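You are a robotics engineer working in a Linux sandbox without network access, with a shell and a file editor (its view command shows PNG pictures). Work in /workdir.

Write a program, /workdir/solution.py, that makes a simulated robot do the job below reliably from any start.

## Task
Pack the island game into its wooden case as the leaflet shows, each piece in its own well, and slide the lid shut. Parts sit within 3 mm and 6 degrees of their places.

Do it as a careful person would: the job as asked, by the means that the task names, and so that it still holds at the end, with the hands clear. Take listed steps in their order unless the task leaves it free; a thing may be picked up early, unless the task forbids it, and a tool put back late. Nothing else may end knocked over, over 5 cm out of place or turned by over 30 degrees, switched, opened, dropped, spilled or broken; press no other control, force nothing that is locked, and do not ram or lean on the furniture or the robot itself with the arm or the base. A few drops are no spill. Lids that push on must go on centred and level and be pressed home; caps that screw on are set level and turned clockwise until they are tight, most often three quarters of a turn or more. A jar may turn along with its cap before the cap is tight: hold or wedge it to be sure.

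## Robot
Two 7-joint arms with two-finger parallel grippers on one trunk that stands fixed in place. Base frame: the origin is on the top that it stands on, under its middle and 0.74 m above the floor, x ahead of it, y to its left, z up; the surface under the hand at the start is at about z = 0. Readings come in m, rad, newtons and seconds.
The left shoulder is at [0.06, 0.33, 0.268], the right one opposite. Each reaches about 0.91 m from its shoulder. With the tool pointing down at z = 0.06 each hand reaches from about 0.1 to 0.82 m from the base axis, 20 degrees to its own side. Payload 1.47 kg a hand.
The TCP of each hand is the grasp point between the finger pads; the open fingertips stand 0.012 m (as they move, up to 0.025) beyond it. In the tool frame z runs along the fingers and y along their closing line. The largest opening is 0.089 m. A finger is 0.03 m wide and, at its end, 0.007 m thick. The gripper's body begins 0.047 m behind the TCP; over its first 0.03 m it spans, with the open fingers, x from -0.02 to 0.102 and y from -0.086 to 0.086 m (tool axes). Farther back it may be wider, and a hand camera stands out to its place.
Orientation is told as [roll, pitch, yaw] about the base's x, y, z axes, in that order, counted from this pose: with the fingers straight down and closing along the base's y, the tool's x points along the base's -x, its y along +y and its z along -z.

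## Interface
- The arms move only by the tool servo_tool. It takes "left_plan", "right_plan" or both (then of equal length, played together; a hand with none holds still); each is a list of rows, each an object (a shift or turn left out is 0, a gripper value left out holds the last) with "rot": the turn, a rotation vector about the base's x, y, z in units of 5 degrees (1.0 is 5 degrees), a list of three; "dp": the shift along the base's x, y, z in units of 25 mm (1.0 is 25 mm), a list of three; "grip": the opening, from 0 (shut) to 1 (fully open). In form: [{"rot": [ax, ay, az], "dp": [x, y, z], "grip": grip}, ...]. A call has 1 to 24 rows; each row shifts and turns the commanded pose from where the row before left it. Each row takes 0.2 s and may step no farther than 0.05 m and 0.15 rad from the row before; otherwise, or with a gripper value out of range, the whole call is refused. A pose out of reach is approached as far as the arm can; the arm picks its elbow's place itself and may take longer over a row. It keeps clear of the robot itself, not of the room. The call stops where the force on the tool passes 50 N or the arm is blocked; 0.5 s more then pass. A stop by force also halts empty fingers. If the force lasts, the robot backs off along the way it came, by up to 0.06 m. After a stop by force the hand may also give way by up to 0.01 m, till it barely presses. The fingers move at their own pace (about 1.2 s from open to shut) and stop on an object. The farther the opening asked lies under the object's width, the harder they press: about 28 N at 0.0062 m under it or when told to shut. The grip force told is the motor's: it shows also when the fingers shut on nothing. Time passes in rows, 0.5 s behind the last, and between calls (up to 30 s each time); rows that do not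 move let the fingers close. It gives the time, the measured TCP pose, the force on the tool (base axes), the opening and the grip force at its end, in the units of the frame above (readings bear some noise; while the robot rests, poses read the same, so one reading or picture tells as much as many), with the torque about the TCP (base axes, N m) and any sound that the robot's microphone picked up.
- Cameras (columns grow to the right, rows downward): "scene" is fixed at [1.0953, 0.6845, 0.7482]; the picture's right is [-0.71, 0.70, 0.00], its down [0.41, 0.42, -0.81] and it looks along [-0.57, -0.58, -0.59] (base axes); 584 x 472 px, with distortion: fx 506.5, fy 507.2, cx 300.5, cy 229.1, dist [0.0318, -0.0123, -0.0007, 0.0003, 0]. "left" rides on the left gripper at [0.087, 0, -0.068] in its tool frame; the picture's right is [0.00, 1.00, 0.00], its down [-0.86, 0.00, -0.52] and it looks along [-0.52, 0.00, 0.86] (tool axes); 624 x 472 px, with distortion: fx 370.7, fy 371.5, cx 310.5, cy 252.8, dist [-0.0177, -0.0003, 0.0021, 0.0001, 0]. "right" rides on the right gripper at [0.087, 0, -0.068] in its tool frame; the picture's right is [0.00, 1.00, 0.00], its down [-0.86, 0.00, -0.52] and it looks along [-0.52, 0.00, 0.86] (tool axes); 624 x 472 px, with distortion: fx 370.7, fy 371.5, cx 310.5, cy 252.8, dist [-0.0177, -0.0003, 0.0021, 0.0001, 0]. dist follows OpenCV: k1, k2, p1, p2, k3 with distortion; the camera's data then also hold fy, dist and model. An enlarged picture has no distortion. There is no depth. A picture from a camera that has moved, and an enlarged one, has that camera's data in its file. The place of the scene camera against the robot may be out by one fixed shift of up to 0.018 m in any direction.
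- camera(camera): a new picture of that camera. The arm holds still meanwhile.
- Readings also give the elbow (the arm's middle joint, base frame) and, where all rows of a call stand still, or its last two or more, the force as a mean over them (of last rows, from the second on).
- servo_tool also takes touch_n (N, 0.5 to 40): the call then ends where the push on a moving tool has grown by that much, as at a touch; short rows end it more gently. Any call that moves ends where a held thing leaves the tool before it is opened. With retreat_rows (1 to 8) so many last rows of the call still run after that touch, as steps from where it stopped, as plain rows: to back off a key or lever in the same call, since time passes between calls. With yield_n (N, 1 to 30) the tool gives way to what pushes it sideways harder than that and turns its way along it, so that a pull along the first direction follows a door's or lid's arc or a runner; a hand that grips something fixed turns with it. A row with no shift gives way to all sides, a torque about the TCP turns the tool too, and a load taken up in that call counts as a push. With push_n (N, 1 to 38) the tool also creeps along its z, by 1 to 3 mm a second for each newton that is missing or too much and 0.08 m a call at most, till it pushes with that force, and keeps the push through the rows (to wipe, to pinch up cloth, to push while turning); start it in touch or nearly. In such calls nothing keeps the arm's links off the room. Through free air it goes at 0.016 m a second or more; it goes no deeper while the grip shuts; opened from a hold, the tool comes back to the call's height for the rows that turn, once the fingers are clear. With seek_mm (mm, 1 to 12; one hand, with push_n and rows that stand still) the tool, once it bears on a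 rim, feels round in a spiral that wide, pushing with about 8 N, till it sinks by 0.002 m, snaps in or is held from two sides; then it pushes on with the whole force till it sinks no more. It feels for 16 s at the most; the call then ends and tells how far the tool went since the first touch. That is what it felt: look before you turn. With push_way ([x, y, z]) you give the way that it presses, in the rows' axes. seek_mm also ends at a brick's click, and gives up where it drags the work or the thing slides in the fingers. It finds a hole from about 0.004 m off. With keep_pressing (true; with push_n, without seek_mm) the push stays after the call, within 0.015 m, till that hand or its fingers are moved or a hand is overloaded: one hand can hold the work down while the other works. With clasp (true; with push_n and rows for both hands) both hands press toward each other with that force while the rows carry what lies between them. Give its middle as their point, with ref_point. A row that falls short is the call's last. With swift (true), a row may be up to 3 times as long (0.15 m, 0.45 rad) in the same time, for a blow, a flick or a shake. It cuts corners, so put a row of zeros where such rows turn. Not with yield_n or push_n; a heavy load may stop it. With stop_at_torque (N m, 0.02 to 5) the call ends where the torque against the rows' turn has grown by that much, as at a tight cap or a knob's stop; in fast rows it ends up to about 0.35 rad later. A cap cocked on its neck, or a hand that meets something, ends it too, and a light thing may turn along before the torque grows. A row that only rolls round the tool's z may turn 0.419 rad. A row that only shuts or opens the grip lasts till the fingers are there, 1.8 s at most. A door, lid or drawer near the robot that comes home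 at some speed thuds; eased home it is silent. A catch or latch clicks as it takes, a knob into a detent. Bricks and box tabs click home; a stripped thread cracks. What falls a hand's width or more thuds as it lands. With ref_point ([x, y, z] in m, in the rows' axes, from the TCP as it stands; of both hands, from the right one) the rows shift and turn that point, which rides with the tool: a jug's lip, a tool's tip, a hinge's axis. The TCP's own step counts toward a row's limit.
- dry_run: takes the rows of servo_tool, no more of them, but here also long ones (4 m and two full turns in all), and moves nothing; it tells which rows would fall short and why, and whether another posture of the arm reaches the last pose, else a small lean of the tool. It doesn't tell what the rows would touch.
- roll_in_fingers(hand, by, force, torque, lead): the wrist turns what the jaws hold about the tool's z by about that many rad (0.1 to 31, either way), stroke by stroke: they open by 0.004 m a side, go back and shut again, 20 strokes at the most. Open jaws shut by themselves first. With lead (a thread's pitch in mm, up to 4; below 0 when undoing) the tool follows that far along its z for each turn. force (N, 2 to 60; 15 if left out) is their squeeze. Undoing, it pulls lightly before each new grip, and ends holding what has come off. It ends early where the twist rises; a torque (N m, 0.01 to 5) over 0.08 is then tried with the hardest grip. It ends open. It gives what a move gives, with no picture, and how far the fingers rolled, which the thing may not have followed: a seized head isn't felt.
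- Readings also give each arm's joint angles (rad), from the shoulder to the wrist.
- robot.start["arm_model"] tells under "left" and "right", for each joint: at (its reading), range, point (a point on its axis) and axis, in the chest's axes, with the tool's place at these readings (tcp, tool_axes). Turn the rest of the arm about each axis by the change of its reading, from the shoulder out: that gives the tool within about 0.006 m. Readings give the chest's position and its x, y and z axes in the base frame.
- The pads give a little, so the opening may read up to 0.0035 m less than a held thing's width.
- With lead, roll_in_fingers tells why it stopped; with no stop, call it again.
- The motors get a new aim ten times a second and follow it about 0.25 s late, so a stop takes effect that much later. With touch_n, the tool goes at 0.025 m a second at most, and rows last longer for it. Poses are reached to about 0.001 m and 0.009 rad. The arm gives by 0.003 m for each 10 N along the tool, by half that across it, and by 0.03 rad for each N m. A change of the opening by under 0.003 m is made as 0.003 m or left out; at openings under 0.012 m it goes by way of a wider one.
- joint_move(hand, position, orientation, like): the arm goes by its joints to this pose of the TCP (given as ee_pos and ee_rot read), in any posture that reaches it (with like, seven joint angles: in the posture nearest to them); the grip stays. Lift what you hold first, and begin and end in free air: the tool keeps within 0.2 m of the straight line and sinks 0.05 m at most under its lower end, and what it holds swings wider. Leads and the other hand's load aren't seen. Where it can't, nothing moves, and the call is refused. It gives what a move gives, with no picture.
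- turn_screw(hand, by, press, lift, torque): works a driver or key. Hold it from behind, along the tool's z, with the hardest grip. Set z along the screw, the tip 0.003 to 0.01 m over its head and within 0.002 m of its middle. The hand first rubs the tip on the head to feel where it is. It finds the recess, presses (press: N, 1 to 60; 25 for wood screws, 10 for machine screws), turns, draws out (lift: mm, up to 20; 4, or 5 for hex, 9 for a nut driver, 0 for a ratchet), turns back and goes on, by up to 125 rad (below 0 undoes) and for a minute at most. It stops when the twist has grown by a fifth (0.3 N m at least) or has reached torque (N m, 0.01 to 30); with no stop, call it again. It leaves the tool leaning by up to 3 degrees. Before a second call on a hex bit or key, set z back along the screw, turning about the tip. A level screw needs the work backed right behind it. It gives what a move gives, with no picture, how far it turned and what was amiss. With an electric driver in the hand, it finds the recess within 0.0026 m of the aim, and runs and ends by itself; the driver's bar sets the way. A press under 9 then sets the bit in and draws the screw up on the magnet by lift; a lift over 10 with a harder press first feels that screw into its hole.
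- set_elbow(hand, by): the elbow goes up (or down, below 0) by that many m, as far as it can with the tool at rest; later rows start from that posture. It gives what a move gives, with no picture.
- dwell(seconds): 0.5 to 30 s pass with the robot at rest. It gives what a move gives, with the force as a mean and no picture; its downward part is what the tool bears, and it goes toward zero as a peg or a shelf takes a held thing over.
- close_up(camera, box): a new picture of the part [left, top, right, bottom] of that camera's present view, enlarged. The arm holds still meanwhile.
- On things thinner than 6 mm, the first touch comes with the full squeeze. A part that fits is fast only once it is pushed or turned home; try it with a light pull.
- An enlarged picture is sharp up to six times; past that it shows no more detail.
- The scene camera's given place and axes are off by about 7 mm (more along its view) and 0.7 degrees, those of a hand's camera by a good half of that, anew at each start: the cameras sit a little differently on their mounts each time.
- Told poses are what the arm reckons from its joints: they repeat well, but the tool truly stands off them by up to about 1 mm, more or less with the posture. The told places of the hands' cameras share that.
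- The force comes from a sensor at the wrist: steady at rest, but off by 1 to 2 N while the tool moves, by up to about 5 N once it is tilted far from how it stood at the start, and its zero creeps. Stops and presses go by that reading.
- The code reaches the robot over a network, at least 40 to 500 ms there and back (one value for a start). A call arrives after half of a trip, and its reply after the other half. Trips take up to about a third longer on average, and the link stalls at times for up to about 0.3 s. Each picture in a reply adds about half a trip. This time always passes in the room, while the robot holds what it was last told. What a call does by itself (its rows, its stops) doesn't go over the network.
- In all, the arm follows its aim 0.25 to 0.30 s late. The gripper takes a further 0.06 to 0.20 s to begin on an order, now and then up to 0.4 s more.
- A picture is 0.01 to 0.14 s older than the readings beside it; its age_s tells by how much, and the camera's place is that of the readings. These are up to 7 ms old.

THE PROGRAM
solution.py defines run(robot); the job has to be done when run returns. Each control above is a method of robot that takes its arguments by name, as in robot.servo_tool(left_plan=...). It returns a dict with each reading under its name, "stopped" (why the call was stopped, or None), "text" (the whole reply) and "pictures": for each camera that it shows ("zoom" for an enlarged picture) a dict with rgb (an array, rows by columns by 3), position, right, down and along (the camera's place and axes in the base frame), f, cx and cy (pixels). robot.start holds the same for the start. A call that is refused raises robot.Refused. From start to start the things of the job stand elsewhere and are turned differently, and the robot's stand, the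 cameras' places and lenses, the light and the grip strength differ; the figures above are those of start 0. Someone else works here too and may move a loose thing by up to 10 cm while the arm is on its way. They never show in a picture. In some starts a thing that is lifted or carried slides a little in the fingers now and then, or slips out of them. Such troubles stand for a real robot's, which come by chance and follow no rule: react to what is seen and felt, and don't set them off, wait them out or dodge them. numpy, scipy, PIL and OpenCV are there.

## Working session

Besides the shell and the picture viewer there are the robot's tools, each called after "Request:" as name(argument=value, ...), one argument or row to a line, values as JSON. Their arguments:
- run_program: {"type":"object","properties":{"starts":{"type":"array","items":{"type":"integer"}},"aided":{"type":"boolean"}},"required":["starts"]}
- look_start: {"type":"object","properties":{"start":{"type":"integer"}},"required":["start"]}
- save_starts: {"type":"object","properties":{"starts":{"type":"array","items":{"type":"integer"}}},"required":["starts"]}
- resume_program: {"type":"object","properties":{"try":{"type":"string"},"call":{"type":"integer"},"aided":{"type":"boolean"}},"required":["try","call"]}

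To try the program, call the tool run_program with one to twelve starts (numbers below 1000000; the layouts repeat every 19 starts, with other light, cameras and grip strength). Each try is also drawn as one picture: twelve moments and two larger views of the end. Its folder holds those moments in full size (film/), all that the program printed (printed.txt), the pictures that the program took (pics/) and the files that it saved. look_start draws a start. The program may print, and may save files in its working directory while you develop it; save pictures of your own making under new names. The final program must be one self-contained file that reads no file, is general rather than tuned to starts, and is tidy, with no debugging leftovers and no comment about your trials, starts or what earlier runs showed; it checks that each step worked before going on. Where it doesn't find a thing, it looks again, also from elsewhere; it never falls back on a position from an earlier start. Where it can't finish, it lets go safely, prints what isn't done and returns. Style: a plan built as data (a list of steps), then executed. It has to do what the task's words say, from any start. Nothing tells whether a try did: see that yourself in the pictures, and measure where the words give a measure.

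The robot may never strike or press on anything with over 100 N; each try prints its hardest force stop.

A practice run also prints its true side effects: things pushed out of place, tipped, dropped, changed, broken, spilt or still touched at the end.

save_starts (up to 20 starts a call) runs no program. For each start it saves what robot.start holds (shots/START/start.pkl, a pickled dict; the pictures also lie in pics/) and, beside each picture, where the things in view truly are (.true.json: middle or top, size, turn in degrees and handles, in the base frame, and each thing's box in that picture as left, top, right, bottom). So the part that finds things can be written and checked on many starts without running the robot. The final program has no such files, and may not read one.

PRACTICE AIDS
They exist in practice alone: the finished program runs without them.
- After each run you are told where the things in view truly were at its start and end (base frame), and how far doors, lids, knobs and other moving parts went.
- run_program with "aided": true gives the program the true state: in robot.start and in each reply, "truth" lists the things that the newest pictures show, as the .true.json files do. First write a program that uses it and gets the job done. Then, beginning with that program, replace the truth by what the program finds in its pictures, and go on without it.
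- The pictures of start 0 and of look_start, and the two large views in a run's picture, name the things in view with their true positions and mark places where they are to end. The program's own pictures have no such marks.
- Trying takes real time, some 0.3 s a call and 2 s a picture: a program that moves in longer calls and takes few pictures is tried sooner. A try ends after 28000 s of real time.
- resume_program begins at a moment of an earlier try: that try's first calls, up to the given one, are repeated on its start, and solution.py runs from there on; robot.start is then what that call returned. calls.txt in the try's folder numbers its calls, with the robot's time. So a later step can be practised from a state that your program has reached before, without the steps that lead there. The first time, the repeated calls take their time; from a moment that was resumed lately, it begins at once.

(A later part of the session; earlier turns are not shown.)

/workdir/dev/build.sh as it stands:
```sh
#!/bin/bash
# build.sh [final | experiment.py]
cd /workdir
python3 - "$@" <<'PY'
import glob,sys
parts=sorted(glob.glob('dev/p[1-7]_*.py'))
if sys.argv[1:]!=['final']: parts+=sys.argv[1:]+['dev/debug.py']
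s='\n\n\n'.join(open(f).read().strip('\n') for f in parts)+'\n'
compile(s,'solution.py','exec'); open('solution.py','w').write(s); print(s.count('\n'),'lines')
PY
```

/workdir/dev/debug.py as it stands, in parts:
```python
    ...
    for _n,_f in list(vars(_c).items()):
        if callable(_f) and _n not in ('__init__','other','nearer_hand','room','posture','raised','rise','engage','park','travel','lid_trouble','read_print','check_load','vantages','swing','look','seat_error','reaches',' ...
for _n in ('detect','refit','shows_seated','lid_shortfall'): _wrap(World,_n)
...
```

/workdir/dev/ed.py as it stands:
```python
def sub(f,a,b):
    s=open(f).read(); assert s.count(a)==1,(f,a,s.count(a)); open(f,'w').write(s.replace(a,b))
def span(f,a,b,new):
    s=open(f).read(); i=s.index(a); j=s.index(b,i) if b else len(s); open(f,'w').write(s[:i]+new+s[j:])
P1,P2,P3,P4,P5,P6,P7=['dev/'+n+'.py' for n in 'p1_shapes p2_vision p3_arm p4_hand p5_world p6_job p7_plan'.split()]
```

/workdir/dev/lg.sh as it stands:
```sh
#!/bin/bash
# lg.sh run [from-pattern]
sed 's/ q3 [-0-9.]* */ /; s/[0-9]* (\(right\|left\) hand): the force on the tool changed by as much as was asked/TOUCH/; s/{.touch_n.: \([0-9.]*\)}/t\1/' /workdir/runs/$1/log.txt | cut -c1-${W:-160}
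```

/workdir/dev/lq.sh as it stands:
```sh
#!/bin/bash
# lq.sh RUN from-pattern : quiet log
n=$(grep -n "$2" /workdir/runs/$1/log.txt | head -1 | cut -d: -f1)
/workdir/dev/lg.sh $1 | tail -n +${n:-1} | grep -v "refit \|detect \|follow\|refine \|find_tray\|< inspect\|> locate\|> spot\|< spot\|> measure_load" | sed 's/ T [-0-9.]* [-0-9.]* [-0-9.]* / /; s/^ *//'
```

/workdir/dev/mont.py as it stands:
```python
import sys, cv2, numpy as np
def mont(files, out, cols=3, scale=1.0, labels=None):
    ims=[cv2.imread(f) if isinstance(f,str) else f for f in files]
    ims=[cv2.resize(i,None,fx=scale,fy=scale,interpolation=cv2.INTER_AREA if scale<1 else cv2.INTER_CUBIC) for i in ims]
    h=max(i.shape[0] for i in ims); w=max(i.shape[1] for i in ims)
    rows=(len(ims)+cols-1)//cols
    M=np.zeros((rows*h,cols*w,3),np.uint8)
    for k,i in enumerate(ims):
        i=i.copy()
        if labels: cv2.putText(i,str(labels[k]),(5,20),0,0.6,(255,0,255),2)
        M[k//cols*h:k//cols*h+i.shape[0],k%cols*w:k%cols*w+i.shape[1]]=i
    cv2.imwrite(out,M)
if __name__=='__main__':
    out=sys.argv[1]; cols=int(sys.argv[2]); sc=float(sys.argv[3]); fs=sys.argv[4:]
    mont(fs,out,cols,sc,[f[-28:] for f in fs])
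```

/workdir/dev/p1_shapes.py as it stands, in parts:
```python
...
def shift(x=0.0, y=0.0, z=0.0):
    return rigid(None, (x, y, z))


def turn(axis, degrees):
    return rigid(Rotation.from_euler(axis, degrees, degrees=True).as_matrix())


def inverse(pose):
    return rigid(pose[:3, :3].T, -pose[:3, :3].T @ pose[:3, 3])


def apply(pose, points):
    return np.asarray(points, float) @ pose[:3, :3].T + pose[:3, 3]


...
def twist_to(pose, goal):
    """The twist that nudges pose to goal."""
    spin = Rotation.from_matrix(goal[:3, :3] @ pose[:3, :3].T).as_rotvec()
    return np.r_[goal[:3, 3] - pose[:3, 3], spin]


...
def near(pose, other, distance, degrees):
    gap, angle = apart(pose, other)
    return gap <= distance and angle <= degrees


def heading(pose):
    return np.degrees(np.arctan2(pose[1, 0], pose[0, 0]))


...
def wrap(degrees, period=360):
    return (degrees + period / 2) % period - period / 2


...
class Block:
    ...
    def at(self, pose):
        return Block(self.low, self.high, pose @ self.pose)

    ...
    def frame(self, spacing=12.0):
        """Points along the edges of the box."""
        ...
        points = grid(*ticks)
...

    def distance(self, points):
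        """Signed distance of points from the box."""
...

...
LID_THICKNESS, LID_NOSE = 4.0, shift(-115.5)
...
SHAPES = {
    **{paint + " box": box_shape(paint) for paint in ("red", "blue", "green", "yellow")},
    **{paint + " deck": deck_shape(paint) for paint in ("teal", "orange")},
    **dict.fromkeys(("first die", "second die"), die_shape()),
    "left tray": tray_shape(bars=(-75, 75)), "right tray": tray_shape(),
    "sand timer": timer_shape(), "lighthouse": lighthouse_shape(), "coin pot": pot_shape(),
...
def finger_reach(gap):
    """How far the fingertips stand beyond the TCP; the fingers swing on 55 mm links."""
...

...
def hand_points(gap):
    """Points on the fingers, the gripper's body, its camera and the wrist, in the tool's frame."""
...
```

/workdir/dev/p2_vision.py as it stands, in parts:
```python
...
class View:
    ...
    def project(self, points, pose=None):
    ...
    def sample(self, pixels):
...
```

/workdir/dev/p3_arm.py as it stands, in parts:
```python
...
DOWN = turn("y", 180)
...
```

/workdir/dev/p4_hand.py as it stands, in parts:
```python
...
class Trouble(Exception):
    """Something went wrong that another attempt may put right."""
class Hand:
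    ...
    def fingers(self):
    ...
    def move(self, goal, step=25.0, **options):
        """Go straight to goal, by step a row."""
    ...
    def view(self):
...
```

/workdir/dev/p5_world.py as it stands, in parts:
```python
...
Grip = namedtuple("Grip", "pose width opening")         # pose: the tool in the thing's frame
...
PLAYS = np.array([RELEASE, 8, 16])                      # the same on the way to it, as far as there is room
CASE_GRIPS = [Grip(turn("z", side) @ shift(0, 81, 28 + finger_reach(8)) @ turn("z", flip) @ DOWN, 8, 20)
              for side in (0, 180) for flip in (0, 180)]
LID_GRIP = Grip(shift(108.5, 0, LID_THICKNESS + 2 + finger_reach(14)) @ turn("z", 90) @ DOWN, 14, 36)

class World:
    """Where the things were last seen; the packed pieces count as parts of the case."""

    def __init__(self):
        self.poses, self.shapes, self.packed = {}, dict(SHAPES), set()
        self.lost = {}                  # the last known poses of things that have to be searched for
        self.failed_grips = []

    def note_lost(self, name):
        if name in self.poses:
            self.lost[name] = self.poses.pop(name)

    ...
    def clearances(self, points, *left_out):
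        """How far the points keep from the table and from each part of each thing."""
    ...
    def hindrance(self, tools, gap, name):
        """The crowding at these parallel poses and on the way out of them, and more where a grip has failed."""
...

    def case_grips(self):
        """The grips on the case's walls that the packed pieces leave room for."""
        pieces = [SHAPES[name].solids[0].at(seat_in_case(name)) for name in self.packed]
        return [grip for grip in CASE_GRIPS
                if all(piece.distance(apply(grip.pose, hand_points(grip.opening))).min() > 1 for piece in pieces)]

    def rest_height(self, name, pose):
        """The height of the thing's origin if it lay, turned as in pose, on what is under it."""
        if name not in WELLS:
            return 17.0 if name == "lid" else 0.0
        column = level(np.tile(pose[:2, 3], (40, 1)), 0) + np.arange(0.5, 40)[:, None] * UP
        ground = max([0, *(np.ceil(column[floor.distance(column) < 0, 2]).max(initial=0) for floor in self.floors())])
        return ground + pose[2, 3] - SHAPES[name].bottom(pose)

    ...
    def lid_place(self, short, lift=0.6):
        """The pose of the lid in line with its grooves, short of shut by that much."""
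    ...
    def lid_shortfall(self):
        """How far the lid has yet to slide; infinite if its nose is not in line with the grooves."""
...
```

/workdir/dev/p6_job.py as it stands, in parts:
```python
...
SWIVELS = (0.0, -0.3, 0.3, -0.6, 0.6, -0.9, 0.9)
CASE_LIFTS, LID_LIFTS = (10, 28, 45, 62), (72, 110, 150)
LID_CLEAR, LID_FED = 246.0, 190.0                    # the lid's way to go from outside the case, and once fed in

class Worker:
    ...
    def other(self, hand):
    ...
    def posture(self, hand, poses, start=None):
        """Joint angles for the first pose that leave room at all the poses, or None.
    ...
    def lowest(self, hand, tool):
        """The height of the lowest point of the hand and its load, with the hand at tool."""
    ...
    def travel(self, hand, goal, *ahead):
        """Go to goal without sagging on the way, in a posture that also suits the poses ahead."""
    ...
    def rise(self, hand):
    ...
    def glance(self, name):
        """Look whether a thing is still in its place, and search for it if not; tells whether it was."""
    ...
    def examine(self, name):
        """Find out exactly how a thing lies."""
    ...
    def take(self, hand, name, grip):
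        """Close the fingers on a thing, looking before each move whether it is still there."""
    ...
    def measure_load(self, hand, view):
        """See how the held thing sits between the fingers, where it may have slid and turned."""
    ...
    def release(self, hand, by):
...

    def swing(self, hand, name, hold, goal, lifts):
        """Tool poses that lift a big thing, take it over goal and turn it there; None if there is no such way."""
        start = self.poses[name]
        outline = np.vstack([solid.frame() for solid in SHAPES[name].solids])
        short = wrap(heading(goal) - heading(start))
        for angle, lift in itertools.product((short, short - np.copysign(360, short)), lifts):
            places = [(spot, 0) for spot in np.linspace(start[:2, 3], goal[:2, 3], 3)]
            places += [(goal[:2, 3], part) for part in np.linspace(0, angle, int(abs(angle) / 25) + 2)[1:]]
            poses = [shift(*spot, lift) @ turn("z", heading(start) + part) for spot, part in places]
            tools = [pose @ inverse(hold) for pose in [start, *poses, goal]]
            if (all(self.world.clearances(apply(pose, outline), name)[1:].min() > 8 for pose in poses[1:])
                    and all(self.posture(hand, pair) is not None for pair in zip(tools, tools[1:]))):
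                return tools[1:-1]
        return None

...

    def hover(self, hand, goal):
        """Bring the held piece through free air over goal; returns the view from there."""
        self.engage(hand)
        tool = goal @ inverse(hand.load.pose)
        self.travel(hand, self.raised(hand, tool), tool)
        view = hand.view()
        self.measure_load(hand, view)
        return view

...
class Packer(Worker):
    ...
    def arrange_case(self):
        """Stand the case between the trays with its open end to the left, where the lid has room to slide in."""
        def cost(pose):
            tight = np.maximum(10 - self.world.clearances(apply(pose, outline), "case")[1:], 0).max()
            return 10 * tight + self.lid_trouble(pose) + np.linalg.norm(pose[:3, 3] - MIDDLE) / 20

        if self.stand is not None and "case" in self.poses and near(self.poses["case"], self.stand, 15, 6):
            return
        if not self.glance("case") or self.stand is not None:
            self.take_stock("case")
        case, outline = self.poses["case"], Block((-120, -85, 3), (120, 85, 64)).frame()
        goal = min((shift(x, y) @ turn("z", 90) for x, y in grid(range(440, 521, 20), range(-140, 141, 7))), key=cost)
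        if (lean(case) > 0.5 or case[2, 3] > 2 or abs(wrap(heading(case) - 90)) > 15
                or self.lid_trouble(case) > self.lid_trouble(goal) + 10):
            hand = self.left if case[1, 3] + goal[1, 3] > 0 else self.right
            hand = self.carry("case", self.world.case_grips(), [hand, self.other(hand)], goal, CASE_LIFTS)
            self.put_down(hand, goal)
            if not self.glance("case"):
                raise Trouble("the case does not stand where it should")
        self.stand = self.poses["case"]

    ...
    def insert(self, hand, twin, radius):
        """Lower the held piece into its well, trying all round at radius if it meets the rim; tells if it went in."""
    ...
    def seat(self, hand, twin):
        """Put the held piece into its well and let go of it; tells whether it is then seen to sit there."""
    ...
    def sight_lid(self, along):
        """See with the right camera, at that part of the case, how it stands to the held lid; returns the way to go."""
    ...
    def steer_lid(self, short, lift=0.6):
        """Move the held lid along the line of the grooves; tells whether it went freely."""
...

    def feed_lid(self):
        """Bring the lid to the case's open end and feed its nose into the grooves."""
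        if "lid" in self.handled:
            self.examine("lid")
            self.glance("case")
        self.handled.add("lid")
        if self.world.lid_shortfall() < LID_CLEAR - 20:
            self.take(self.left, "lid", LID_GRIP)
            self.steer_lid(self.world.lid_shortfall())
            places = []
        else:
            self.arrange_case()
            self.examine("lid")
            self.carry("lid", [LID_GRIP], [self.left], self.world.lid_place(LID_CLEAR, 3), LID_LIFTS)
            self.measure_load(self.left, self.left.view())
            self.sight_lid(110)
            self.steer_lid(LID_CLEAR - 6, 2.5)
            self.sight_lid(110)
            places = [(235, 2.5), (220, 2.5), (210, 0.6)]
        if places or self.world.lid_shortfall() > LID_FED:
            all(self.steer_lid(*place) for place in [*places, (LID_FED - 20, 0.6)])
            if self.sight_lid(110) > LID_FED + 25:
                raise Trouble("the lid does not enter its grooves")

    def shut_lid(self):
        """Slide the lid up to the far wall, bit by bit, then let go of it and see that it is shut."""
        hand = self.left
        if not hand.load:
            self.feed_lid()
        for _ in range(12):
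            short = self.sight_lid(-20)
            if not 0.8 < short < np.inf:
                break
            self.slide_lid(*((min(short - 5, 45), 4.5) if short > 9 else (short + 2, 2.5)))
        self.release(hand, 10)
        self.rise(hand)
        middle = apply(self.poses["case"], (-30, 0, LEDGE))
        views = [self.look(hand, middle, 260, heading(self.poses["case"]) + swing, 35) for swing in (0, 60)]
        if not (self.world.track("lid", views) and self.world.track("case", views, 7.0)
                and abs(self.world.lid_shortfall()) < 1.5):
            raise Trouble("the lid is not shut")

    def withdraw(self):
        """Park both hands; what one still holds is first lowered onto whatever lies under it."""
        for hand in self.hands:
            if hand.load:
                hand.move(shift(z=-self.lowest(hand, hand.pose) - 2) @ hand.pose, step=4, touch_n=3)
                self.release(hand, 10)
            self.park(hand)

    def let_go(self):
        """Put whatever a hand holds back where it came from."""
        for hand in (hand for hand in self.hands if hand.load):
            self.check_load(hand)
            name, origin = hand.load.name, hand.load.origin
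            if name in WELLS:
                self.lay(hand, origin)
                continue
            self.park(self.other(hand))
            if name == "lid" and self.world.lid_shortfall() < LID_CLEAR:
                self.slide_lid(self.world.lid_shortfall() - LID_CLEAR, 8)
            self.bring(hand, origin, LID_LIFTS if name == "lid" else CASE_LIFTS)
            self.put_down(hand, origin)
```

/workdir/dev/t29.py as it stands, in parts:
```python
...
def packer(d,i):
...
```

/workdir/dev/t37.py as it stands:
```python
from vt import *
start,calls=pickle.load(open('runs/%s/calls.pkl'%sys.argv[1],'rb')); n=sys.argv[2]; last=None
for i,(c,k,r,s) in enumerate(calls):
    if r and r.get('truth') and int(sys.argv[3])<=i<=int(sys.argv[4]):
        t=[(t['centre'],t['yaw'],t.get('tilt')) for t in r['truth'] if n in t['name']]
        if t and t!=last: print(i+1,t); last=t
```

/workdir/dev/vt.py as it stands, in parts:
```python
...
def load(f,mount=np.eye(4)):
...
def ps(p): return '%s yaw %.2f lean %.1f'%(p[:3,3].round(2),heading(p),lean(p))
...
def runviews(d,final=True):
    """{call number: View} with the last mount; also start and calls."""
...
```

```bash
cd /workdir && W=175 dev/lq.sh 021_start40 "> take left case" | head -34; echo; W=150 dev/lq.sh 021_start48 "FAULT lid" | grep -v "^#.* j \|inspect\|examine" | head -36; grep "refit lid.* 2.00 False" runs/021_start48/log.txt | sed 's/.*=> //' | head -4; python3 dev/t37.py 021_start48 lid 420 520 | tail -4
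```

```text
> take left case [(0.0 81.0 52.8 y-0.0 l0.0) 8 20]
#33 t74 l j (509.0 205.0 100.1 y-4.5 l0.1) F -0.2 -0.3 -0.1 g88.8/0 
#34 t75 l s (509.0 205.0 100.1 y-4.5 l0.1) F -0.1 -0.3 -0.1 g20.5/0 
#36 t76 l s (509.9 205.3 105.3 y-4.5 l0.1) F -0.3 -0.2 -0.2 g20.5/0 
#37 t78 l s (509.3 205.1 72.4 y-4.5 l0.1) F -0.3 -0.3 -0.2 g20.5/0 t5 
#38 t80 l s (509.2 205.3 53.0 y-4.5 l0.0) F -0.3 -0.1 0.0 g20.5/0 t4 
#40 t81 l s (509.0 205.3 52.9 y-4.5 l0.1) F -0.3 -0.4 0.2 g8.0/24 
> bring left (480.0 77.0 0.0 y90.0 l0.0) [10 28 45 62]
#41 t82 l s (509.2 205.1 81.0 y-4.6 l0.2) F -0.4 -0.6 -5.3 g8.0/24 
#42 t83 l j (497.0 181.8 80.3 y-4.6 l0.2) F 0.0 -0.3 -5.3 g8.0/24 
#43 t84 l j (485.6 157.9 81.1 y-4.6 l0.2) F 0.1 -0.3 -5.2 g8.0/24 
FAULT case 1 5
#44 t86 l s (459.0 154.1 81.2 y14.3 l0.4) F 0.7 0.0 0.7 g12.4/2 
#45 t88 l s (459.4 154.1 80.4 y14.3 l0.1) F -0.4 -0.1 -0.2 g8.0/21 
Trying to stand the case so that the lid can slide in: the left hand did not get where it should.
> let_go 
> bring left (503.4 124.3 0.0 y-4.5 l0.0) [10 28 45 62]
#46 t90 l s (461.9 153.3 76.3 y14.3 l0.4) F -6.7 4.2 21.5 g8.0/24 
#47 t91 l j (474.8 171.0 76.4 y13.9 l0.7) F -3.4 -7.8 17.6 g8.0/24 
Trying to stand the case so that the lid can slide in: the left hand did not get where it should.
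> let_go 
> bring left (503.4 124.3 0.0 y-4.5 l0.0) [10 28 45 62]
#48 t92 l s (474.8 171.5 76.3 y13.8 l0.3) F -2.8 1.0 5.6 g8.0/24 2 (left hand): the force on the tool passed its limit at 53 N (the readings
#49 t93 l j (482.4 179.6 76.0 y13.5 l0.6) F -4.9 -7.6 19.8 g8.0/24 
Trying to stand the case so that the lid can slide in: the left hand did not get where it should.
> let_go 
> bring left (503.4 124.3 0.0 y-4.5 l0.0) [10 28 45 62]
#50 t94 l s (482.4 179.8 76.0 y13.5 l0.2) F -2.1 1.4 1.7 g8.0/24 2 (left hand): the force on the tool passed its limit at 54 N (the readings
#51 t95 l j (486.5 183.1 76.3 y13.1 l0.6) F -5.4 -7.6 20.5 g8.0/24 
Trying to stand the case so that the lid can slide in: the left hand did not get where it should.
> let_go 
> bring left (503.4 124.3 0.0 y-4.5 l0.0) [10 28 45 62]
#52 t96 l s (486.7 183.4 76.3 y13.1 l0.0) F -2.6 1.4 2.9 g8.0/24 2 (left hand): the force on the tool passed its limit at 54 N (the readings
#53 t97 l j (488.7 185.3 76.0 y12.8 l0.5) F -5.2 -8.0 20.5 g8.0/24 

FAULT lid 3 5
#477 t710 l s (483.8 356.9 103.9 y177.5 l0.1) F 0.2 0.0 0.2 g17.3/0 
#478 t711 l s (483.8 357.0 103.9 y177.5 l0.1) F 0.1 0.2 0.0 g6.7/0 
Trying to feed the lid into its grooves: the lid slipped out of the fingers.
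> let_go 
> feed_lid 
> find lid
#480 t714 l s (489.9 248.3 239.8 y-180.0 l19.3) F 0.2 0.6 -0.3 g88.8/0 
< locate True
> glance case
< glance True
lid_shortfall  => inf
> arrange_case 
< locate True
> carry lid [[(108.5 0.0 31.0 y90.0 l0.0) 14 36]] [left] (480.0 248.6 56.0 y89.8 l0.0) [72 110 150]
> take left lid [(108.5 0.0 31.0 y90.0 l0.0) 14 36]
#499 t751 l s (483.2 375.2 104.4 y177.5 l5.0) F 0.1 0.3 0.1 g35.5/0 
#501 t752 l s (483.2 374.8 106.5 y177.5 l5.0) F 0.0 0.4 0.2 g36.0/0 
#502 t754 l s (482.7 374.9 56.5 y177.5 l5.1) F -0.2 0.2 -0.1 g35.5/0 t5 
#503 t756 l s (482.8 374.2 43.3 y177.5 l5.0) F 0.0 0.2 0.1 g36.0/0 t4 TOUCH
Trying to feed the lid into its grooves: something is in the way to the lid.
> let_go 
> feed_lid 
#504 t757 l s (483.2 374.1 102.9 y177.5 l5.0) F 0.0 0.2 -0.2 g35.5/0 
#506 t762 l s (478.0 200.5 190.3 y90.1 l0.7) F 0.3 0.4 0.3 g88.8/0 
< locate True
> glance case
< glance True
lid_shortfall  => inf
> arrange_case 
< locate True
> carry lid [[(108.5 0.0 31.0 y90.0 l0.0) 14 36]] [left] (479.9 248.5 56.0 y89.8 l0.0) [72 110 150]
> take left lid [(108.5 0.0 31.0 y90.0 l0.0) 14 36]
#523 t795 l s (482.3 375.1 104.6 y177.5 l5.1) F 0.1 0.2 -0.1 g36.5/0 
#525 t796 l s (483.0 375.7 106.5 y177.5 l4.7) F 0.0 0.1 0.0 g36.5/0 
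#526 t799 l s (482.5 375.3 56.8 y177.5 l4.7) F -0.2 0.3 0.2 g36.5/0 t5 
(464.4 308.3 16.9 y87.5 l0.2) e0.97 p0.91 s1.00 m0.95
(477.9 262.6 14.7 y87.6 l5.0) e0.96 p0.90 s1.00 m0.94
(478.0 262.7 14.6 y87.6 l5.0) e0.96 p0.91 s1.00 m0.94
(477.8 262.4 14.5 y87.6 l5.0) e0.95 p0.91 s1.00 m0.93
421 [([0.465, 0.309, 0.028], 88.0, 0)]
475 [([0.465, 0.309, 0.082], 88.0, 0)]
476 [([0.472, 0.279, 0.082], 88.0, 0)]
477 [([0.479, 0.264, 0.025], 88.0, 5)]
```

```bash
cd /workdir && cat > dev/t40.py <<'E'
from vt import *
for d in sorted(glob.glob('runs/01[34]_*')+glob.glob('runs/02[0-9]_*')):
    if 'FAULT' in open(d+'/log.txt').read() or not d[5:8]>=sys.argv[1]: continue
    start,calls=pickle.load(open(d+'/calls.pkl','rb')); first={}; out={}; zs=[]
    for i,(c,k,r,s) in enumerate(calls):
        if not s: continue
        for h,(m,g,l) in s['hands'].items():
            if not l: first.pop(h,None); continue
            first.setdefault(h,l[1]); t=twist_to(first[h],l[1])*[1,1,1,57.3,57.3,57.3]
            if np.linalg.norm(t)>(6 if l[0]=='lid' else 2): out[l[0]]=t[[0,2,4]].round().astype(int).tolist()
            if l[0]=='case' and r and k.get('touch_n')==3: zs.append(round(1000*r[h+'_ee_pos'][2]))
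    print(d[5:],zs,out)
E
python3 dev/t40.py 013
```

```text
013_start0 [51] {}
013_start10 [52] {'blue box': [-1, 6, 0]}
013_start11 [51] {'lighthouse': [0, 3, -2], 'coin pot': [-1, 5, -2]}
013_start12 [51] {}
013_start13 [55] {'teal deck': [0, 3, 4]}
013_start2 [51] {'teal deck': [-1, 7, 1]}
013_start3 [51] {}
013_start5 [51] {}
013_start6 [51] {'blue box': [0, 3, 0]}
013_start7 [51] {}
013_start8 [51] {'lighthouse': [-1, 0, -10]}
013_start9 [51] {'lid': [0, 9, 0]}
014_start13 [53] {'yellow box': [0, 5, 0]}
014_start14 [53] {}
014_start15 [53] {}
014_start6 [54] {}
020_start100 [54] {'yellow box': [0, 6, 1]}
020_start101 [54] {'red box': [0, 4, 1], 'lighthouse': [2, 0, 0]}
020_start102 [53] {'blue box': [-1, 3, 0], 'yellow box': [-1, 6, 1], 'orange deck': [0, 4, 0]}
020_start103 [53] {}
020_start104 [53] {}
020_start105 [54] {}
020_start106 [53] {}
020_start107 [] {'first die': [-1, 4, 1]}
```

```bash
cd /workdir && python3 - <<'E'
exec(open('dev/ed.py').read())
span(P6,'    def swing(self','    def hover(','''    def abandon(self, hand):
        """Lower the held thing onto whatever lies under it and let go of it."""
        hand.move(shift(z=-self.lowest(hand, hand.pose) - 2) @ hand.pose, step=3, touch_n=3)
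        self.release(hand, 10)
        self.rise(hand)

    def swing(self, hand, name, hold, goal):
        """Poses that lift a big thing, take it over goal and turn it there; None if the hand has no such way."""
        start = self.poses[name]
        outline = np.vstack([solid.frame() for solid in SHAPES[name].solids])
        short = wrap(heading(goal) - heading(start))
        for angle, lift in itertools.product((short, short - np.copysign(360, short)), LIFTS[name]):
            places = [(spot, 0) for spot in np.linspace(start[:2, 3], goal[:2, 3], 3)]
            places += [(goal[:2, 3], part) for part in np.linspace(0, angle, int(abs(angle) / 25) + 2)[1:]]
            poses = [shift(*spot, lift) @ turn("z", heading(start) + part) for spot, part in places]
            tools = [pose @ inverse(hold) for pose in [start, *poses, goal]]
            if (all(self.world.clearances(apply(pose, outline), name)[1:].min() > 8 for pose in poses[1:])
                    and all(self.posture(hand, pair) is not None for pair in zip(tools, tools[1:]))):
                return poses
        return None

    def carry(self, name, hands, goal):
        """Take a big thing by the handiest grip and bring it over goal; returns the hand that holds it."""
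        for hand in hands:
            plans = []
            for cost, grip in self.world.big_grips(name):
                poses = self.swing(hand, name, inverse(grip.pose), goal)
                if poses:
                    stretch = max(np.linalg.norm((pose @ grip.pose)[:2, 3] - hand.arm.shoulder[:2]) for pose in poses)
                    plans.append((stretch + 30 * len(poses) + 10 * cost, grip))
            if plans:
                self.take(hand, name, min(plans, key=lambda plan: plan[0])[1])
                self.bring(hand, goal)
                return hand
        raise Trouble(f"there is no way to carry the {name}")

    def hold_at(self, hand, pose):
        """Lift the held big thing to the pose, and again if it is seen to have slid down in the fingers."""
        name = hand.load.name
        for _ in range(4):
            self.measure_load(hand, hand.view())
            tip = apply(inverse(hand.load.pose), (0, 0, finger_reach(hand.gap)))
            if tip[2] > 0.8 * SHAPES[name].size[2]:
                break
            if near(self.poses[name], pose, 5, 4):
                return
            if hand.move(pose @ inverse(hand.load.pose), step=8, touch_n=12):
                break
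        self.abandon(hand)
        raise Trouble(f"the {name} does not stay in the fingers")

    def bring(self, hand, goal):
        """Bring the big thing that the hand holds over goal."""
        poses = self.swing(hand, hand.load.name, hand.load.pose, goal)
        if poses is None:
            raise Trouble(f"there is no way to carry the {hand.load.name}")
        self.hold_at(hand, poses[0])
        for pose in poses[1:]:
            self.travel(hand, pose @ inverse(hand.load.pose))
            self.hold_at(hand, pose)

''')
sub(P6,'CASE_LIFTS, LID_LIFTS = (10, 28, 45, 62), (72, 110, 150)','LIFTS = {"case": (10, 28, 45, 62), "lid": (72, 110, 150)}')
sub(P6,'self.carry("case", self.world.case_grips(), [hand, self.other(hand)], goal, CASE_LIFTS)','self.carry("case", [hand, self.other(hand)], goal)')
sub(P6,'''            self.carry("lid", [LID_GRIP], [self.left], self.world.lid_place(LID_CLEAR, 3), LID_LIFTS)
            self.measure_load(self.left, self.left.view())
''','''            self.carry("lid", [self.left], self.world.lid_place(LID_CLEAR, 3))
''')
sub(P6,'self.take(self.left, "lid", LID_GRIP)','self.take(self.left, "lid", BIG_GRIPS["lid"][0])')
sub(P6,'self.bring(hand, origin, LID_LIFTS if name == "lid" else CASE_LIFTS)','self.bring(hand, origin)')
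sub(P6,'''        """Park both hands; what one still holds is first lowered onto whatever lies under it."""
        for hand in self.hands:
            if hand.load:
                hand.move(shift(z=-self.lowest(hand, hand.pose) - 2) @ hand.pose, step=4, touch_n=3)
                self.release(hand, 10)
''','''        """Park both hands, empty."""
        for hand in self.hands:
            if hand.load:
                self.abandon(hand)
''')
span(P5,'CASE_GRIPS = [','\n\n\nclass World','''BIG_GRIPS = {
    "case": [Grip(turn("z", side) @ shift(0, 81, 28 + finger_reach(8)) @ turn("z", flip) @ DOWN, 8, 20)
             for side in (0, 180) for flip in (0, 180)],
    "lid": [Grip(shift(108.5, 0, LID_THICKNESS + above + finger_reach(14)) @ turn("z", 90) @ DOWN, 14, opening)
            for above, opening in ((2, 36), (2, 20), (6, 24), (10, 24))],
}''')
span(P5,'    def case_grips(self):','    def rest_height','''    def big_grips(self, name):
        """The grips on the case or the lid that there is room for, each with its cost."""
        pieces = [SHAPES[piece].solids[0].at(self.seat(piece)) for piece in self.packed]
        for grip in BIG_GRIPS[name]:
            tool = self.poses[name] @ grip.pose
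            cost = self.hindrance(tool[None], grip.opening, name)[0] + 2 * grip.pose[2, 3] - grip.opening / 5
            if cost < np.inf and all(piece.distance(apply(tool, hand_points(grip.opening))).min() > 1
                                     for piece in pieces):
                yield cost, grip

''')
sub('dev/debug.py',"'lowest','looker'","'lowest','looker','hold_at'")
E
cat > dev/t41.py <<'E'
from t29 import *
for d in sorted(glob.glob('runs/02[01]*')):
    P,calls=packer(d[5:],33 if '48' not in d else 498)
    print(d,[[(round(c),g.opening) for c,g in P.world.big_grips(n)] for n in ('case','lid') if n in P.poses])
E
python3 dev/t41.py; W=150 dev/lq.sh 021_start43 "FAULT lid" | grep -v "^#.* j \|inspect\|examine\|locate\|glance" | head -64 | tail -56;  python3 dev/t37.py 021_start43 lid 400 520 | head -12
```

```text
runs/020_start100 [[(102, 20), (102, 20), (102, 20), (102, 20)], [(55, 36), (58, 20), (65, 24), (73, 24)]]
runs/020_start101 [[(102, 20), (102, 20), (102, 20), (102, 20)], [(55, 36), (58, 20), (65, 24), (73, 24)]]
runs/020_start102 [[(102, 20), (102, 20), (102, 20), (102, 20)], [(55, 36), (58, 20), (65, 24), (73, 24)]]
runs/020_start103 [[(102, 20), (102, 20), (102, 20), (102, 20)], [(55, 36), (58, 20), (65, 24), (73, 24)]]
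runs/020_start104 [[(102, 20), (102, 20), (102, 20), (102, 20)], [(55, 36), (58, 20), (65, 24), (73, 24)]]
runs/020_start105 [[(102, 20), (102, 20), (102, 20), (102, 20)], [(55, 36), (58, 20), (65, 24), (73, 24)]]
runs/020_start106 [[(102, 20), (102, 20), (102, 20), (102, 20)], [(55, 36), (58, 20), (65, 24), (73, 24)]]
runs/020_start107 [[(102, 20), (102, 20), (102, 20), (102, 20)], [(55, 36), (58, 20), (65, 24), (73, 24)]]
runs/021_start40 [[(102, 20), (102, 20), (102, 20), (102, 20)], [(55, 36), (58, 20), (65, 24), (73, 24)]]
runs/021_start43 [[(102, 20), (102, 20), (102, 20), (102, 20)], [(55, 36), (58, 20), (65, 24), (73, 24)]]
runs/021_start45 [[(102, 20), (102, 20), (102, 20), (102, 20)], [(55, 36), (58, 20), (65, 24), (73, 24)]]
runs/021_start48 [[(102, 20), (102, 20)], [(57, 36), (77, 24)]]
lid_shortfall  => inf
> arrange_case 
> carry lid [[(108.5 0.0 31.0 y90.0 l0.0) 14 36]] [left] (478.0 263.0 56.0 y90.3 l0.0) [72 110 150]
> take left lid [(108.5 0.0 31.0 y90.0 l0.0) 14 36]
#454 t785 l s (572.1 338.2 112.0 y131.9 l13.5) F 0.7 -0.1 -0.6 g35.6/0 
> find lid
#457 t790 l s (493.9 261.7 239.8 y-179.9 l19.2) F 0.6 0.1 -0.8 g88.8/0 
Trying to feed the lid into its grooves: the lid has moved.
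> let_go 
> feed_lid 
lid_shortfall  => inf
> arrange_case 
> carry lid [[(108.5 0.0 31.0 y90.0 l0.0) 14 36]] [left] (478.0 262.8 56.0 y90.3 l0.0) [72 110 150]
> take left lid [(108.5 0.0 31.0 y90.0 l0.0) 14 36]
#482 t842 l s (580.2 358.5 100.0 y129.6 l0.2) F 0.9 0.4 -0.2 g36.0/0 
#484 t844 l s (580.2 357.9 104.1 y129.6 l0.4) F 0.7 0.6 -0.5 g36.0/0 
#485 t846 l s (579.9 358.2 68.2 y129.6 l0.4) F 0.7 0.4 -0.8 g36.0/0 t5 
#486 t847 l s (579.9 358.3 48.1 y129.6 l0.3) F 0.7 0.5 -0.4 g36.0/0 t4 
#488 t849 l s (579.8 358.3 48.1 y129.6 l0.3) F 0.8 0.2 -0.2 g14.0/28 
> bring left (478.0 262.8 56.0 y90.3 l0.0) [72 110 150]
#489 t851 l s (579.2 358.4 103.3 y129.6 l0.3) F 0.5 0.5 -1.7 g14.0/28 
< carry left
> sight_lid 110
lid_shortfall  => inf
< sight_lid inf
> steer_lid 240.00 2.50
#499 t864 l s (478.3 365.0 86.7 y180.0 l0.3) F 1.0 0.4 -1.4 g14.0/28 t2.5 
< steer_lid True
> sight_lid 110
lid_shortfall  => 239.58
< sight_lid 239.58
> steer_lid 235 2.50
#502 t866 l s (478.3 360.4 86.5 y180.0 l0.3) F 0.8 0.8 -1.6 g14.0/28 t2.5 
< steer_lid True
> steer_lid 220 2.50
#503 t868 l s (478.3 355.9 86.5 y180.0 l0.3) F 0.9 0.5 -1.9 g14.0/28 t2.5 TOUCH
< steer_lid False
> sight_lid 110
lid_shortfall  => 231.00
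< sight_lid 231.00
Trying to feed the lid into its grooves: the lid does not enter its grooves.
> let_go 
lid_shortfall  => 231.00
lid_shortfall  => 231.00
> slide_lid -15.00 8
#507 t874 l s (478.4 371.3 86.5 y-180.0 l0.3) F 1.0 0.6 -1.7 g14.0/28 t8 
> bring left (496.8 289.2 17.0 y39.8 l0.2) [72 110 150]
#508 t875 l s (478.4 371.6 103.7 y-180.0 l0.3) F 1.0 0.5 -1.8 g14.0/28 
> put_down left (496.8 289.2 17.0 y39.8 l0.2)
#514 t883 l s (579.4 358.4 53.8 y129.8 l0.2) F 1.1 0.4 -1.5 g14.0/28 t4 
#515 t885 l s (580.0 358.5 47.6 y129.7 l0.4) F 1.2 0.4 -0.3 g14.0/28 t3 TOUCH
> release left 10
#516 t886 l s (580.0 358.5 47.6 y129.8 l0.4) F 1.0 0.3 -0.3 g24.4/0 
#517 t888 l s (579.1 358.2 100.9 y129.7 l0.4) F 0.8 0.5 -1.0 g24.4/0 
> feed_lid 
#519 t893 l s (497.3 226.1 192.3 y90.0 l0.8) F 0.7 0.5 -0.7 g88.8/0 
401 [([0.419, 0.354, 0.027], 37.0, 0)]
426 [([0.419, 0.353, 0.027], 37.0, 0)]
427 [([0.419, 0.354, 0.083], 37.0, 0)]
428 [([0.448, 0.308, 0.083], 37.0, 0)]
429 [([0.477, 0.262, 0.083], 37.0, 0)]
430 [([0.485, 0.262, 0.047], 42.0, 13)]
453 [([0.496, 0.289, 0.028], 40.0, 0)]
489 [([0.495, 0.289, 0.083], 40.0, 0)]
490 [([0.486, 0.276, 0.083], 40.0, 0)]
491 [([0.477, 0.263, 0.083], 40.0, 0)]
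492 [([0.477, 0.263, 0.083], 57.0, 0)]
493 [([0.477, 0.263, 0.083], 73.0, 1)]
```

```bash
cd /workdir && python3 - <<'E'
exec(open('dev/ed.py').read())
span(P6,'    def feed_lid(self):','    def shut_lid','''    def enter_lid(self, aside):
        """Bring the held lid's nose into the mouth of the grooves, aiming that much aside; tells whether it went in."""
        self.steer_lid(LID_CLEAR - 6, 2.5)
        self.sight_lid(110)
        self.poses["case"] = self.poses["case"] @ shift(y=aside)
        self.steer_lid(LID_CLEAR - 11, 2.5)
        self.steer_lid(LID_ENTERED - 6, 2.5)
        return self.world.lid_shortfall() < LID_ENTERED

    def feed_lid(self):
        """Bring the lid to the case's open end, unless it lies there, and feed its nose into the grooves."""
        if "lid" in self.handled:
            self.examine("lid")
            self.glance("case")
        self.handled.add("lid")
        if self.world.lid_shortfall() < LID_ENTERED:
            self.take(self.left, "lid", BIG_GRIPS["lid"][0])
            self.steer_lid(self.world.lid_shortfall())
        else:
            self.arrange_case()
            self.examine("lid")
            self.carry("lid", [self.left], self.world.lid_place(LID_CLEAR, 3))
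            self.sight_lid(110)
            if not any(self.enter_lid(aside) for aside in (0, 0.9, -0.9, 1.8, -1.8)):
                raise Trouble("the lid does not enter its grooves")
        if self.world.lid_shortfall() > LID_FED:
            if self.steer_lid(min(self.world.lid_shortfall(), LID_FED + 20)):
                self.steer_lid(LID_FED - 20)
            if self.sight_lid(110) > LID_FED + 25:
                raise Trouble("the lid sticks in its grooves")

''')
sub(P6,'''LID_CLEAR, LID_FED = 246.0, 190.0                    # the lid's way to go from outside the case, and once fed in''',
'''LID_CLEAR, LID_ENTERED, LID_FED = 246, 226, 190      # how far the lid has yet to slide at these stages''')
E
dev/build.sh dev/faults2.py
```

```text
2216 lines
```

Request:
run_program(
  starts=[40,48,46,47],
  aided=true,
)

```text
start 40: the program ran to its end; ended at 641 s after 453 calls; force stops 1, the hardest at 50 N; side effects: none; picture: runs/022_start40/film.png
truly, at the start (base frame, m): game case middle [0.503, 0.124, 0.032], turned -5.0 degrees; player box middle [0.445, -0.173, 0.023], turned 83.0 degrees; player box middle [0.429, -0.302, 0.023], turned 83.0 degrees; player box middle [0.453, -0.109, 0.023], turned 83.0 degrees; player box middle [0.437, -0.238, 0.023], turned 83.0 degrees; card deck middle [0.533, -0.159, 0.027], turned 83.0 degrees; card deck middle [0.519, -0.273, 0.027], turned 83.0 degrees; sand timer middle [0.602, -0.291, 0.017], turned 173.0 degrees; game die middle [0.614, -0.194, 0.015], turned 83.0 degrees; game die middle [0.614, 0.445, 0.015], turned 90.0 degrees; coin pot middle [0.614, 0.365, 0.022], turned 90.0 degrees; lighthouse pawn middle [0.622, -0.13, 0.026], turned 83.0 degrees; sliding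 lid middle [0.472, 0.445, 0.028], turned 90.0 degrees; island game tray middle [0.514, 0.445, 0.009], turned 90.0 degrees; island game leaflet middle [0.217, 0.073, 0.133], turned 90.0 degrees; island game tray middle [0.526, -0.214, 0.008], turned 83.0 degrees
truly, at the end (base frame, m): game case middle [0.479, 0.074, 0.032], turned 90.0 degrees; sliding lid middle [0.48, 0.078, 0.064], turned 90.0 degrees; island game tray middle [0.514, 0.445, 0.009], turned 90.0 degrees; green shorts middle [0.286, -0.512, 0.036], its own corners (two of the hem, then the upper outer ends) [[0.246, -0.56, 0.005], [0.356, -0.541, 0.005], [0.373, -0.563, 0.03], [0.243, -0.603, 0.009]], the middle of its top edge [0.371, -0.52, 0.049], 19% lying open; clothes basket middle [0.295, -0.51, 0.043], turned 90.0 degrees; island game tray middle [0.526, -0.214, 0.008], turned 83.0 degrees
the left hand did not get where it should. the case does not stay in the fingers. The game is packed cpu 81

start 48: the program ran to its end; ended at 818 s after 530 calls; force stops 0; side effects: none; picture: runs/022_start48/film.png
truly, at the start (base frame, m): game case middle [0.506, -0.045, 0.032], turned -167.0 degrees; player box middle [0.43, -0.285, 0.023], turned 90.0 degrees; player box middle [0.43, -0.415, 0.023], turned 90.0 degrees; player box middle [0.43, -0.22, 0.023], turned 90.0 degrees; player box middle [0.43, -0.35, 0.023], turned 90.0 degrees; card deck middle [0.515, -0.26, 0.027], turned 90.0 degrees; card deck middle [0.515, -0.375, 0.027], turned 90.0 degrees; sand timer middle [0.6, -0.382, 0.017], turned -180.0 degrees; game die middle [0.6, -0.285, 0.015], turned 90.0 degrees; game die middle [0.607, 0.303, 0.015], turned 88.0 degrees; coin pot middle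 [0.604, 0.223, 0.022], turned 88.0 degrees; lighthouse pawn middle [0.6, -0.22, 0.026], turned 90.0 degrees; sliding lid middle [0.465, 0.309, 0.028], turned 88.0 degrees; island game tray middle [0.515, -0.315, 0.008], turned 90.0 degrees; island game leaflet middle [0.204, -0.025, 0.133], turned 94.0 degrees; island game tray middle [0.507, 0.307, 0.009], turned 88.0 degrees
truly, at the end (base frame, m): game case middle [0.479, 0.0, 0.032], turned 90.0 degrees; player box middle [0.433, -0.078, 0.025], turned 90.0 degrees; player box middle [0.433, -0.026, 0.025], turned 90.0 degrees; player box middle [0.433, 0.026, 0.025], turned 90.0 degrees; player box middle [0.433, 0.078, 0.025], turned 90.0 degrees; card deck middle [0.485, -0.067, 0.028], turned 90.0 degrees; card deck middle [0.525, -0.066, 0.028], turned 90.0 degrees; sand timer middle [0.484, 0.024, 0.023], turned -180.0 degrees; game die middle [0.528, 0.0, 0.023], turned 90.0 degrees; game die middle [0.528, 0.04, 0.023], turned 90.0 degrees; coin pot middle [0.525, 0.085, 0.026], turned 80.0 degrees; lighthouse pawn middle [0.482, 0.089, 0.03], turned 58.0 degrees; sliding lid middle [0.478, 0.266, 0.025], turned 87.0 degrees; island game tray middle [0.515, -0.315, 0.008], turned 90.0 degrees; island game tray middle [0.507, 0.307, 0.009], turned 88.0 degrees; green shorts middle [0.286, -0.612, 0.036], its own corners (two of the hem, then the upper outer ends) [[0.246, -0.66, 0.005], [0.356, -0.64, 0.005], [0.373, -0.663, 0.03], [0.243, -0.703, 0.009]], the middle of its top edge [0.371, -0.62, 0.049], 19% lying open
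the right hand did not get where it should. something is in the way to the lid.x4 Not done feed the lid into its grooves cpu 130

start 46: the program ran to its end; ended at 723 s after 449 calls; force stops 0; side effects: none; picture: runs/022_start46/film.png
truly, at the start (base frame, m): game case middle [0.554, 0.123, 0.032], turned 2.0 degrees; player box middle [0.427, -0.193, 0.023], turned 93.0 degrees; player box middle [0.433, -0.322, 0.023], turned 93.0 degrees; player box middle [0.424, -0.128, 0.023], turned 93.0 degrees; player box middle [0.43, -0.258, 0.023], turned 93.0 degrees; card deck middle [0.511, -0.164, 0.027], turned 93.0 degrees; card deck middle [0.516, -0.278, 0.027], turned 93.0 degrees; sand timer middle [0.602, -0.282, 0.017], turned -177.0 degrees; game die middle [0.597, -0.185, 0.015], turned 93.0 degrees; game die middle [0.616, 0.398, 0.015], turned 94.0 degrees; coin pot middle [0.622, 0.319, 0.022], turned 94.0 degrees; lighthouse pawn middle [0.594, -0.12, 0.026], turned 93.0 degrees; sliding lid middle [0.441, 0.426, 0.028], turned 94.0 degrees; island game leaflet middle [0.222, -0.022, 0.133], turned 86.0 degrees; island game tray middle [0.514, -0.219, 0.008], turned 93.0 degrees; island game tray middle [0.516, 0.391, 0.009], turned 94.0 degrees
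truly, at the end (base frame, m): game case middle [0.48, 0.062, 0.032], turned 90.0 degrees; sliding lid middle [0.48, 0.066, 0.064], turned 90.0 degrees; island game tray middle [0.516, 0.391, 0.009], turned 94.0 degrees; green shorts middle [0.286, -0.512, 0.036], its own corners (two of the hem, then the upper outer ends) [[0.246, -0.56, 0.005], [0.356, -0.54, 0.005], [0.373, -0.563, 0.03], [0.243, -0.603, 0.009]], the middle of its top edge [0.371, -0.52, 0.049], 19% lying open; clothes basket middle [0.295, -0.51, 0.043], turned 90.0 degrees; island game tray middle [0.514, -0.219, 0.008], turned 93.0 degrees
the left hand did not get where it should. the case does not stay in the fingers. The game is packed cpu 99

start 47: the program ran to its end; ended at 756 s after 518 calls; force stops 0; side effects: none; picture: runs/022_start47/film.png
truly, at the start (base frame, m): game case middle [0.433, -0.058, 0.032], turned -78.0 degrees; player box middle [0.367, -0.339, 0.023], turned 92.0 degrees; player box middle [0.371, -0.469, 0.023], turned 92.0 degrees; player box middle [0.365, -0.274, 0.023], turned 92.0 degrees; player box middle [0.369, -0.404, 0.023], turned 92.0 degrees; card deck middle [0.451, -0.312, 0.027], turned 92.0 degrees; card deck middle [0.455, -0.427, 0.027], turned 92.0 degrees; sand timer middle [0.54, -0.432, 0.017], turned -178.0 degrees; game die middle [0.537, -0.334, 0.015], turned 92.0 degrees; game die middle [0.568, 0.285, 0.015], turned 87.0 degrees; coin pot middle [0.564, 0.205, 0.022], turned 87.0 degrees; lighthouse pawn middle [0.535, -0.269, 0.026], turned 92.0 degrees; sliding lid middle [0.347, 0.363, 0.027], turned 26.0 degrees; island game tray middle [0.453, -0.367, 0.008], turned 92.0 degrees; island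 game leaflet middle [0.183, -0.026, 0.133], turned 91.0 degrees; island game tray middle [0.468, 0.291, 0.009], turned 87.0 degrees
truly, at the end (base frame, m): game case middle [0.48, 0.0, 0.032], turned 89.0 degrees; sliding lid middle [0.48, 0.005, 0.064], turned 89.0 degrees; island game tray middle [0.453, -0.367, 0.008], turned 92.0 degrees; island game tray middle [0.468, 0.291, 0.009], turned 87.0 degrees; clothes basket middle [0.245, -0.66, 0.043], turned 90.0 degrees; green shorts middle [0.236, -0.662, 0.036], its own corners (two of the hem, then the upper outer ends) [[0.196, -0.71, 0.005], [0.306, -0.69, 0.005], [0.323, -0.713, 0.03], [0.193, -0.753, 0.009]], the middle of its top edge [0.321, -0.67, 0.049], 19% lying open
the right hand did not get where it should. the case does not stay in the fingers. The game is packed cpu 135
```

```bash
cd /workdir && W=175 dev/lg.sh 022_start40 | awk '/> bring/{f=1} f' | grep -v "measure_load" | sed 's/ T [-0-9.]* [-0-9.]* [-0-9.]* / /; s/^ *//' | head -32; echo; W=150 dev/lq.sh 022_start48 "FAULT lid" | grep "take left\|TOUCH"; python3 - <<'E'
import sys; sys.path.insert(0,'dev')
from vt import *
V,s,c=runviews('runs/022_start48'); print([n for n in V if n>440 and V[n].st['left_finger_gap']<.05], ps(c[-1][3]['poses']['left tray']))
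E
```

```text
> bring left (480.0 77.0 0.0 y90.0 l0.0)
refine [V41] (503.7 124.3 0.0 y-4.5 l0.2) => (503.6 124.5 -0.0 y-4.5 l0.2) e0.95 p0.91 s0.31 m0.85
refine [V41] (503.7 124.3 0.0 y-4.5 l0.2) => (503.2 124.6 0.6 y-4.5 l0.0) e0.98 p0.91 s0.30 m0.86
#42 t83 l s (510.7 205.0 79.8 y-4.7 l0.2) F -0.2 -0.4 -5.6 g8.0/24 t12 
refine [V43] (503.8 124.6 27.5 y-4.7 l0.2) => (503.4 124.5 27.5 y-4.7 l0.2) e0.61 p0.89 s0.31 m0.64
refine [V43] (503.8 124.6 27.5 y-4.7 l0.2) => (504.1 124.5 26.2 y-4.7 l0.1) e0.96 p0.91 s0.31 m0.86
#44 t84 l j (498.1 181.8 80.8 y-4.7 l0.2) F 0.2 -0.3 -5.3 g8.0/24 
refine [V45] (491.5 101.3 27.2 y-4.7 l0.1) => (491.3 101.1 27.2 y-4.7 l0.1) e0.85 p0.89 s0.31 m0.79
refine [V45] (491.5 101.3 27.2 y-4.7 l0.1) => (491.6 101.1 26.6 y-4.7 l0.1) e0.96 p0.90 s0.32 m0.86
#46 t85 l j (486.2 158.1 81.9 y-4.7 l0.2) F -0.2 -0.3 -5.4 g8.0/24 
refine [V47] (479.7 77.4 27.7 y-4.7 l0.1) => (479.8 77.3 27.7 y-4.7 l0.1) e0.94 p0.90 s0.32 m0.85
refine [V47] (479.7 77.4 27.7 y-4.7 l0.1) => (479.8 77.3 27.8 y-4.7 l0.1) e0.94 p0.90 s0.32 m0.85
FAULT case 1 5
#48 t87 l s (476.2 158.3 83.5 y4.3 l0.8) F -0.4 -0.5 0.1 g16.3/0 4 (left hand): the force on the tool passed its limit at 50 N (the readings
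#49 t88 l s (475.7 158.3 83.3 y3.8 l0.7) F -1.6 -1.6 0.2 g8.0/24 
Trying to stand the case so that the lid can slide in: the left hand did not get where it should.
> let_go 
> bring left (503.3 124.5 0.0 y-4.6 l0.0)
refine [V50] (481.6 77.7 28.8 y3.8 l0.6) => (481.6 77.9 28.8 y3.8 l0.6) e0.24 p0.41 s0.32 m0.27
refine [V50] (481.6 77.7 28.8 y3.8 l0.6) => (479.7 77.8 24.5 y3.7 l16.0) e0.42 p0.57 s0.29 m0.42
refine [V50] (479.5 78.1 0.8 y3.8 l0.4) => (479.5 78.1 0.8 y3.8 l0.4) e0.96 p0.88 s0.47 m0.93
> abandon left
#51 t91 l s (475.8 158.4 83.3 y3.8 l0.7) F -0.5 -0.7 -0.4 g8.0/24 t3 TOUCH
> release left 10
#52 t92 l s (475.9 158.4 83.3 y4.3 l0.7) F -0.1 -0.7 -0.2 g17.7/0 
#53 t93 l s (476.0 158.4 101.5 y4.8 l0.7) F -0.2 -0.2 -0.2 g17.7/0 
Trying to stand the case so that the lid can slide in: the case does not stay in the fingers.
> let_go 
> arrange_case 
> glance case
#54 t96 l j (480.0 450.5 259.8 y180.0 l0.0) F -0.3 -0.3 -0.4 g17.7/0 
#55 t98 r j (504.2 78.6 180.0 y179.9 l11.1) F -0.3 -0.1 -0.5 g88.8/0 

> take left lid [(108.5 0.0 31.0 y90.0 l0.0) 14 36]
#456 t684 l s (483.6 374.6 43.3 y177.0 l4.9) F 0.0 -0.6 1.2 g35.5/0 t4 TOUCH
> take left lid [(108.5 0.0 31.0 y90.0 l0.0) 14 36]
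#480 t728 l s (483.6 375.6 43.1 y177.2 l4.7) F 0.1 0.3 1.0 g36.0/0 t4 TOUCH
> take left lid [(108.5 0.0 31.0 y90.0 l0.0) 14 36]
#504 t772 l s (484.2 375.8 43.1 y177.0 l5.0) F 0.2 -0.5 1.2 g35.5/0 t4 TOUCH
> take left lid [(108.5 0.0 31.0 y90.0 l0.0) 14 36]
#528 t815 l s (484.2 376.0 43.2 y176.8 l4.8) F -0.1 -0.4 0.9 g35.5/0 t4 TOUCH
[453, 477, 501, 525] [507.1  305.71   0.  ] yaw -2.00 lean 0.0
```

```bash
cd /workdir && cat > dev/t42.py <<'E'
from vt import *
V,s,c=runviews('runs/022_start48'); T=c[-1][3]['poses']['left tray']; ims=[]
for n in [k for k in V if 440<k<=453][-3:]:
    v=V[n]
    u,w=np.meshgrid(np.arange(-160,160,.6),np.arange(160,-160,-.6))
    im=np.ascontiguousarray(v.sample(v.project(apply(T,np.stack([u,w,u*0+17],-1)))).clip(0,255).astype('u1')[:,:,::-1])
    for b in SHAPES['left tray'].solids:
        for p in b.frame(): cv2.circle(im,(int((p[0]+160)/.6),int((160-p[1])/.6)),1,(0,0,255),-1)
    ims.append(im)
cv2.imwrite('dev/m.png',np.hstack(ims))
E
python3 dev/t42.py
```

```text
(no output)
```

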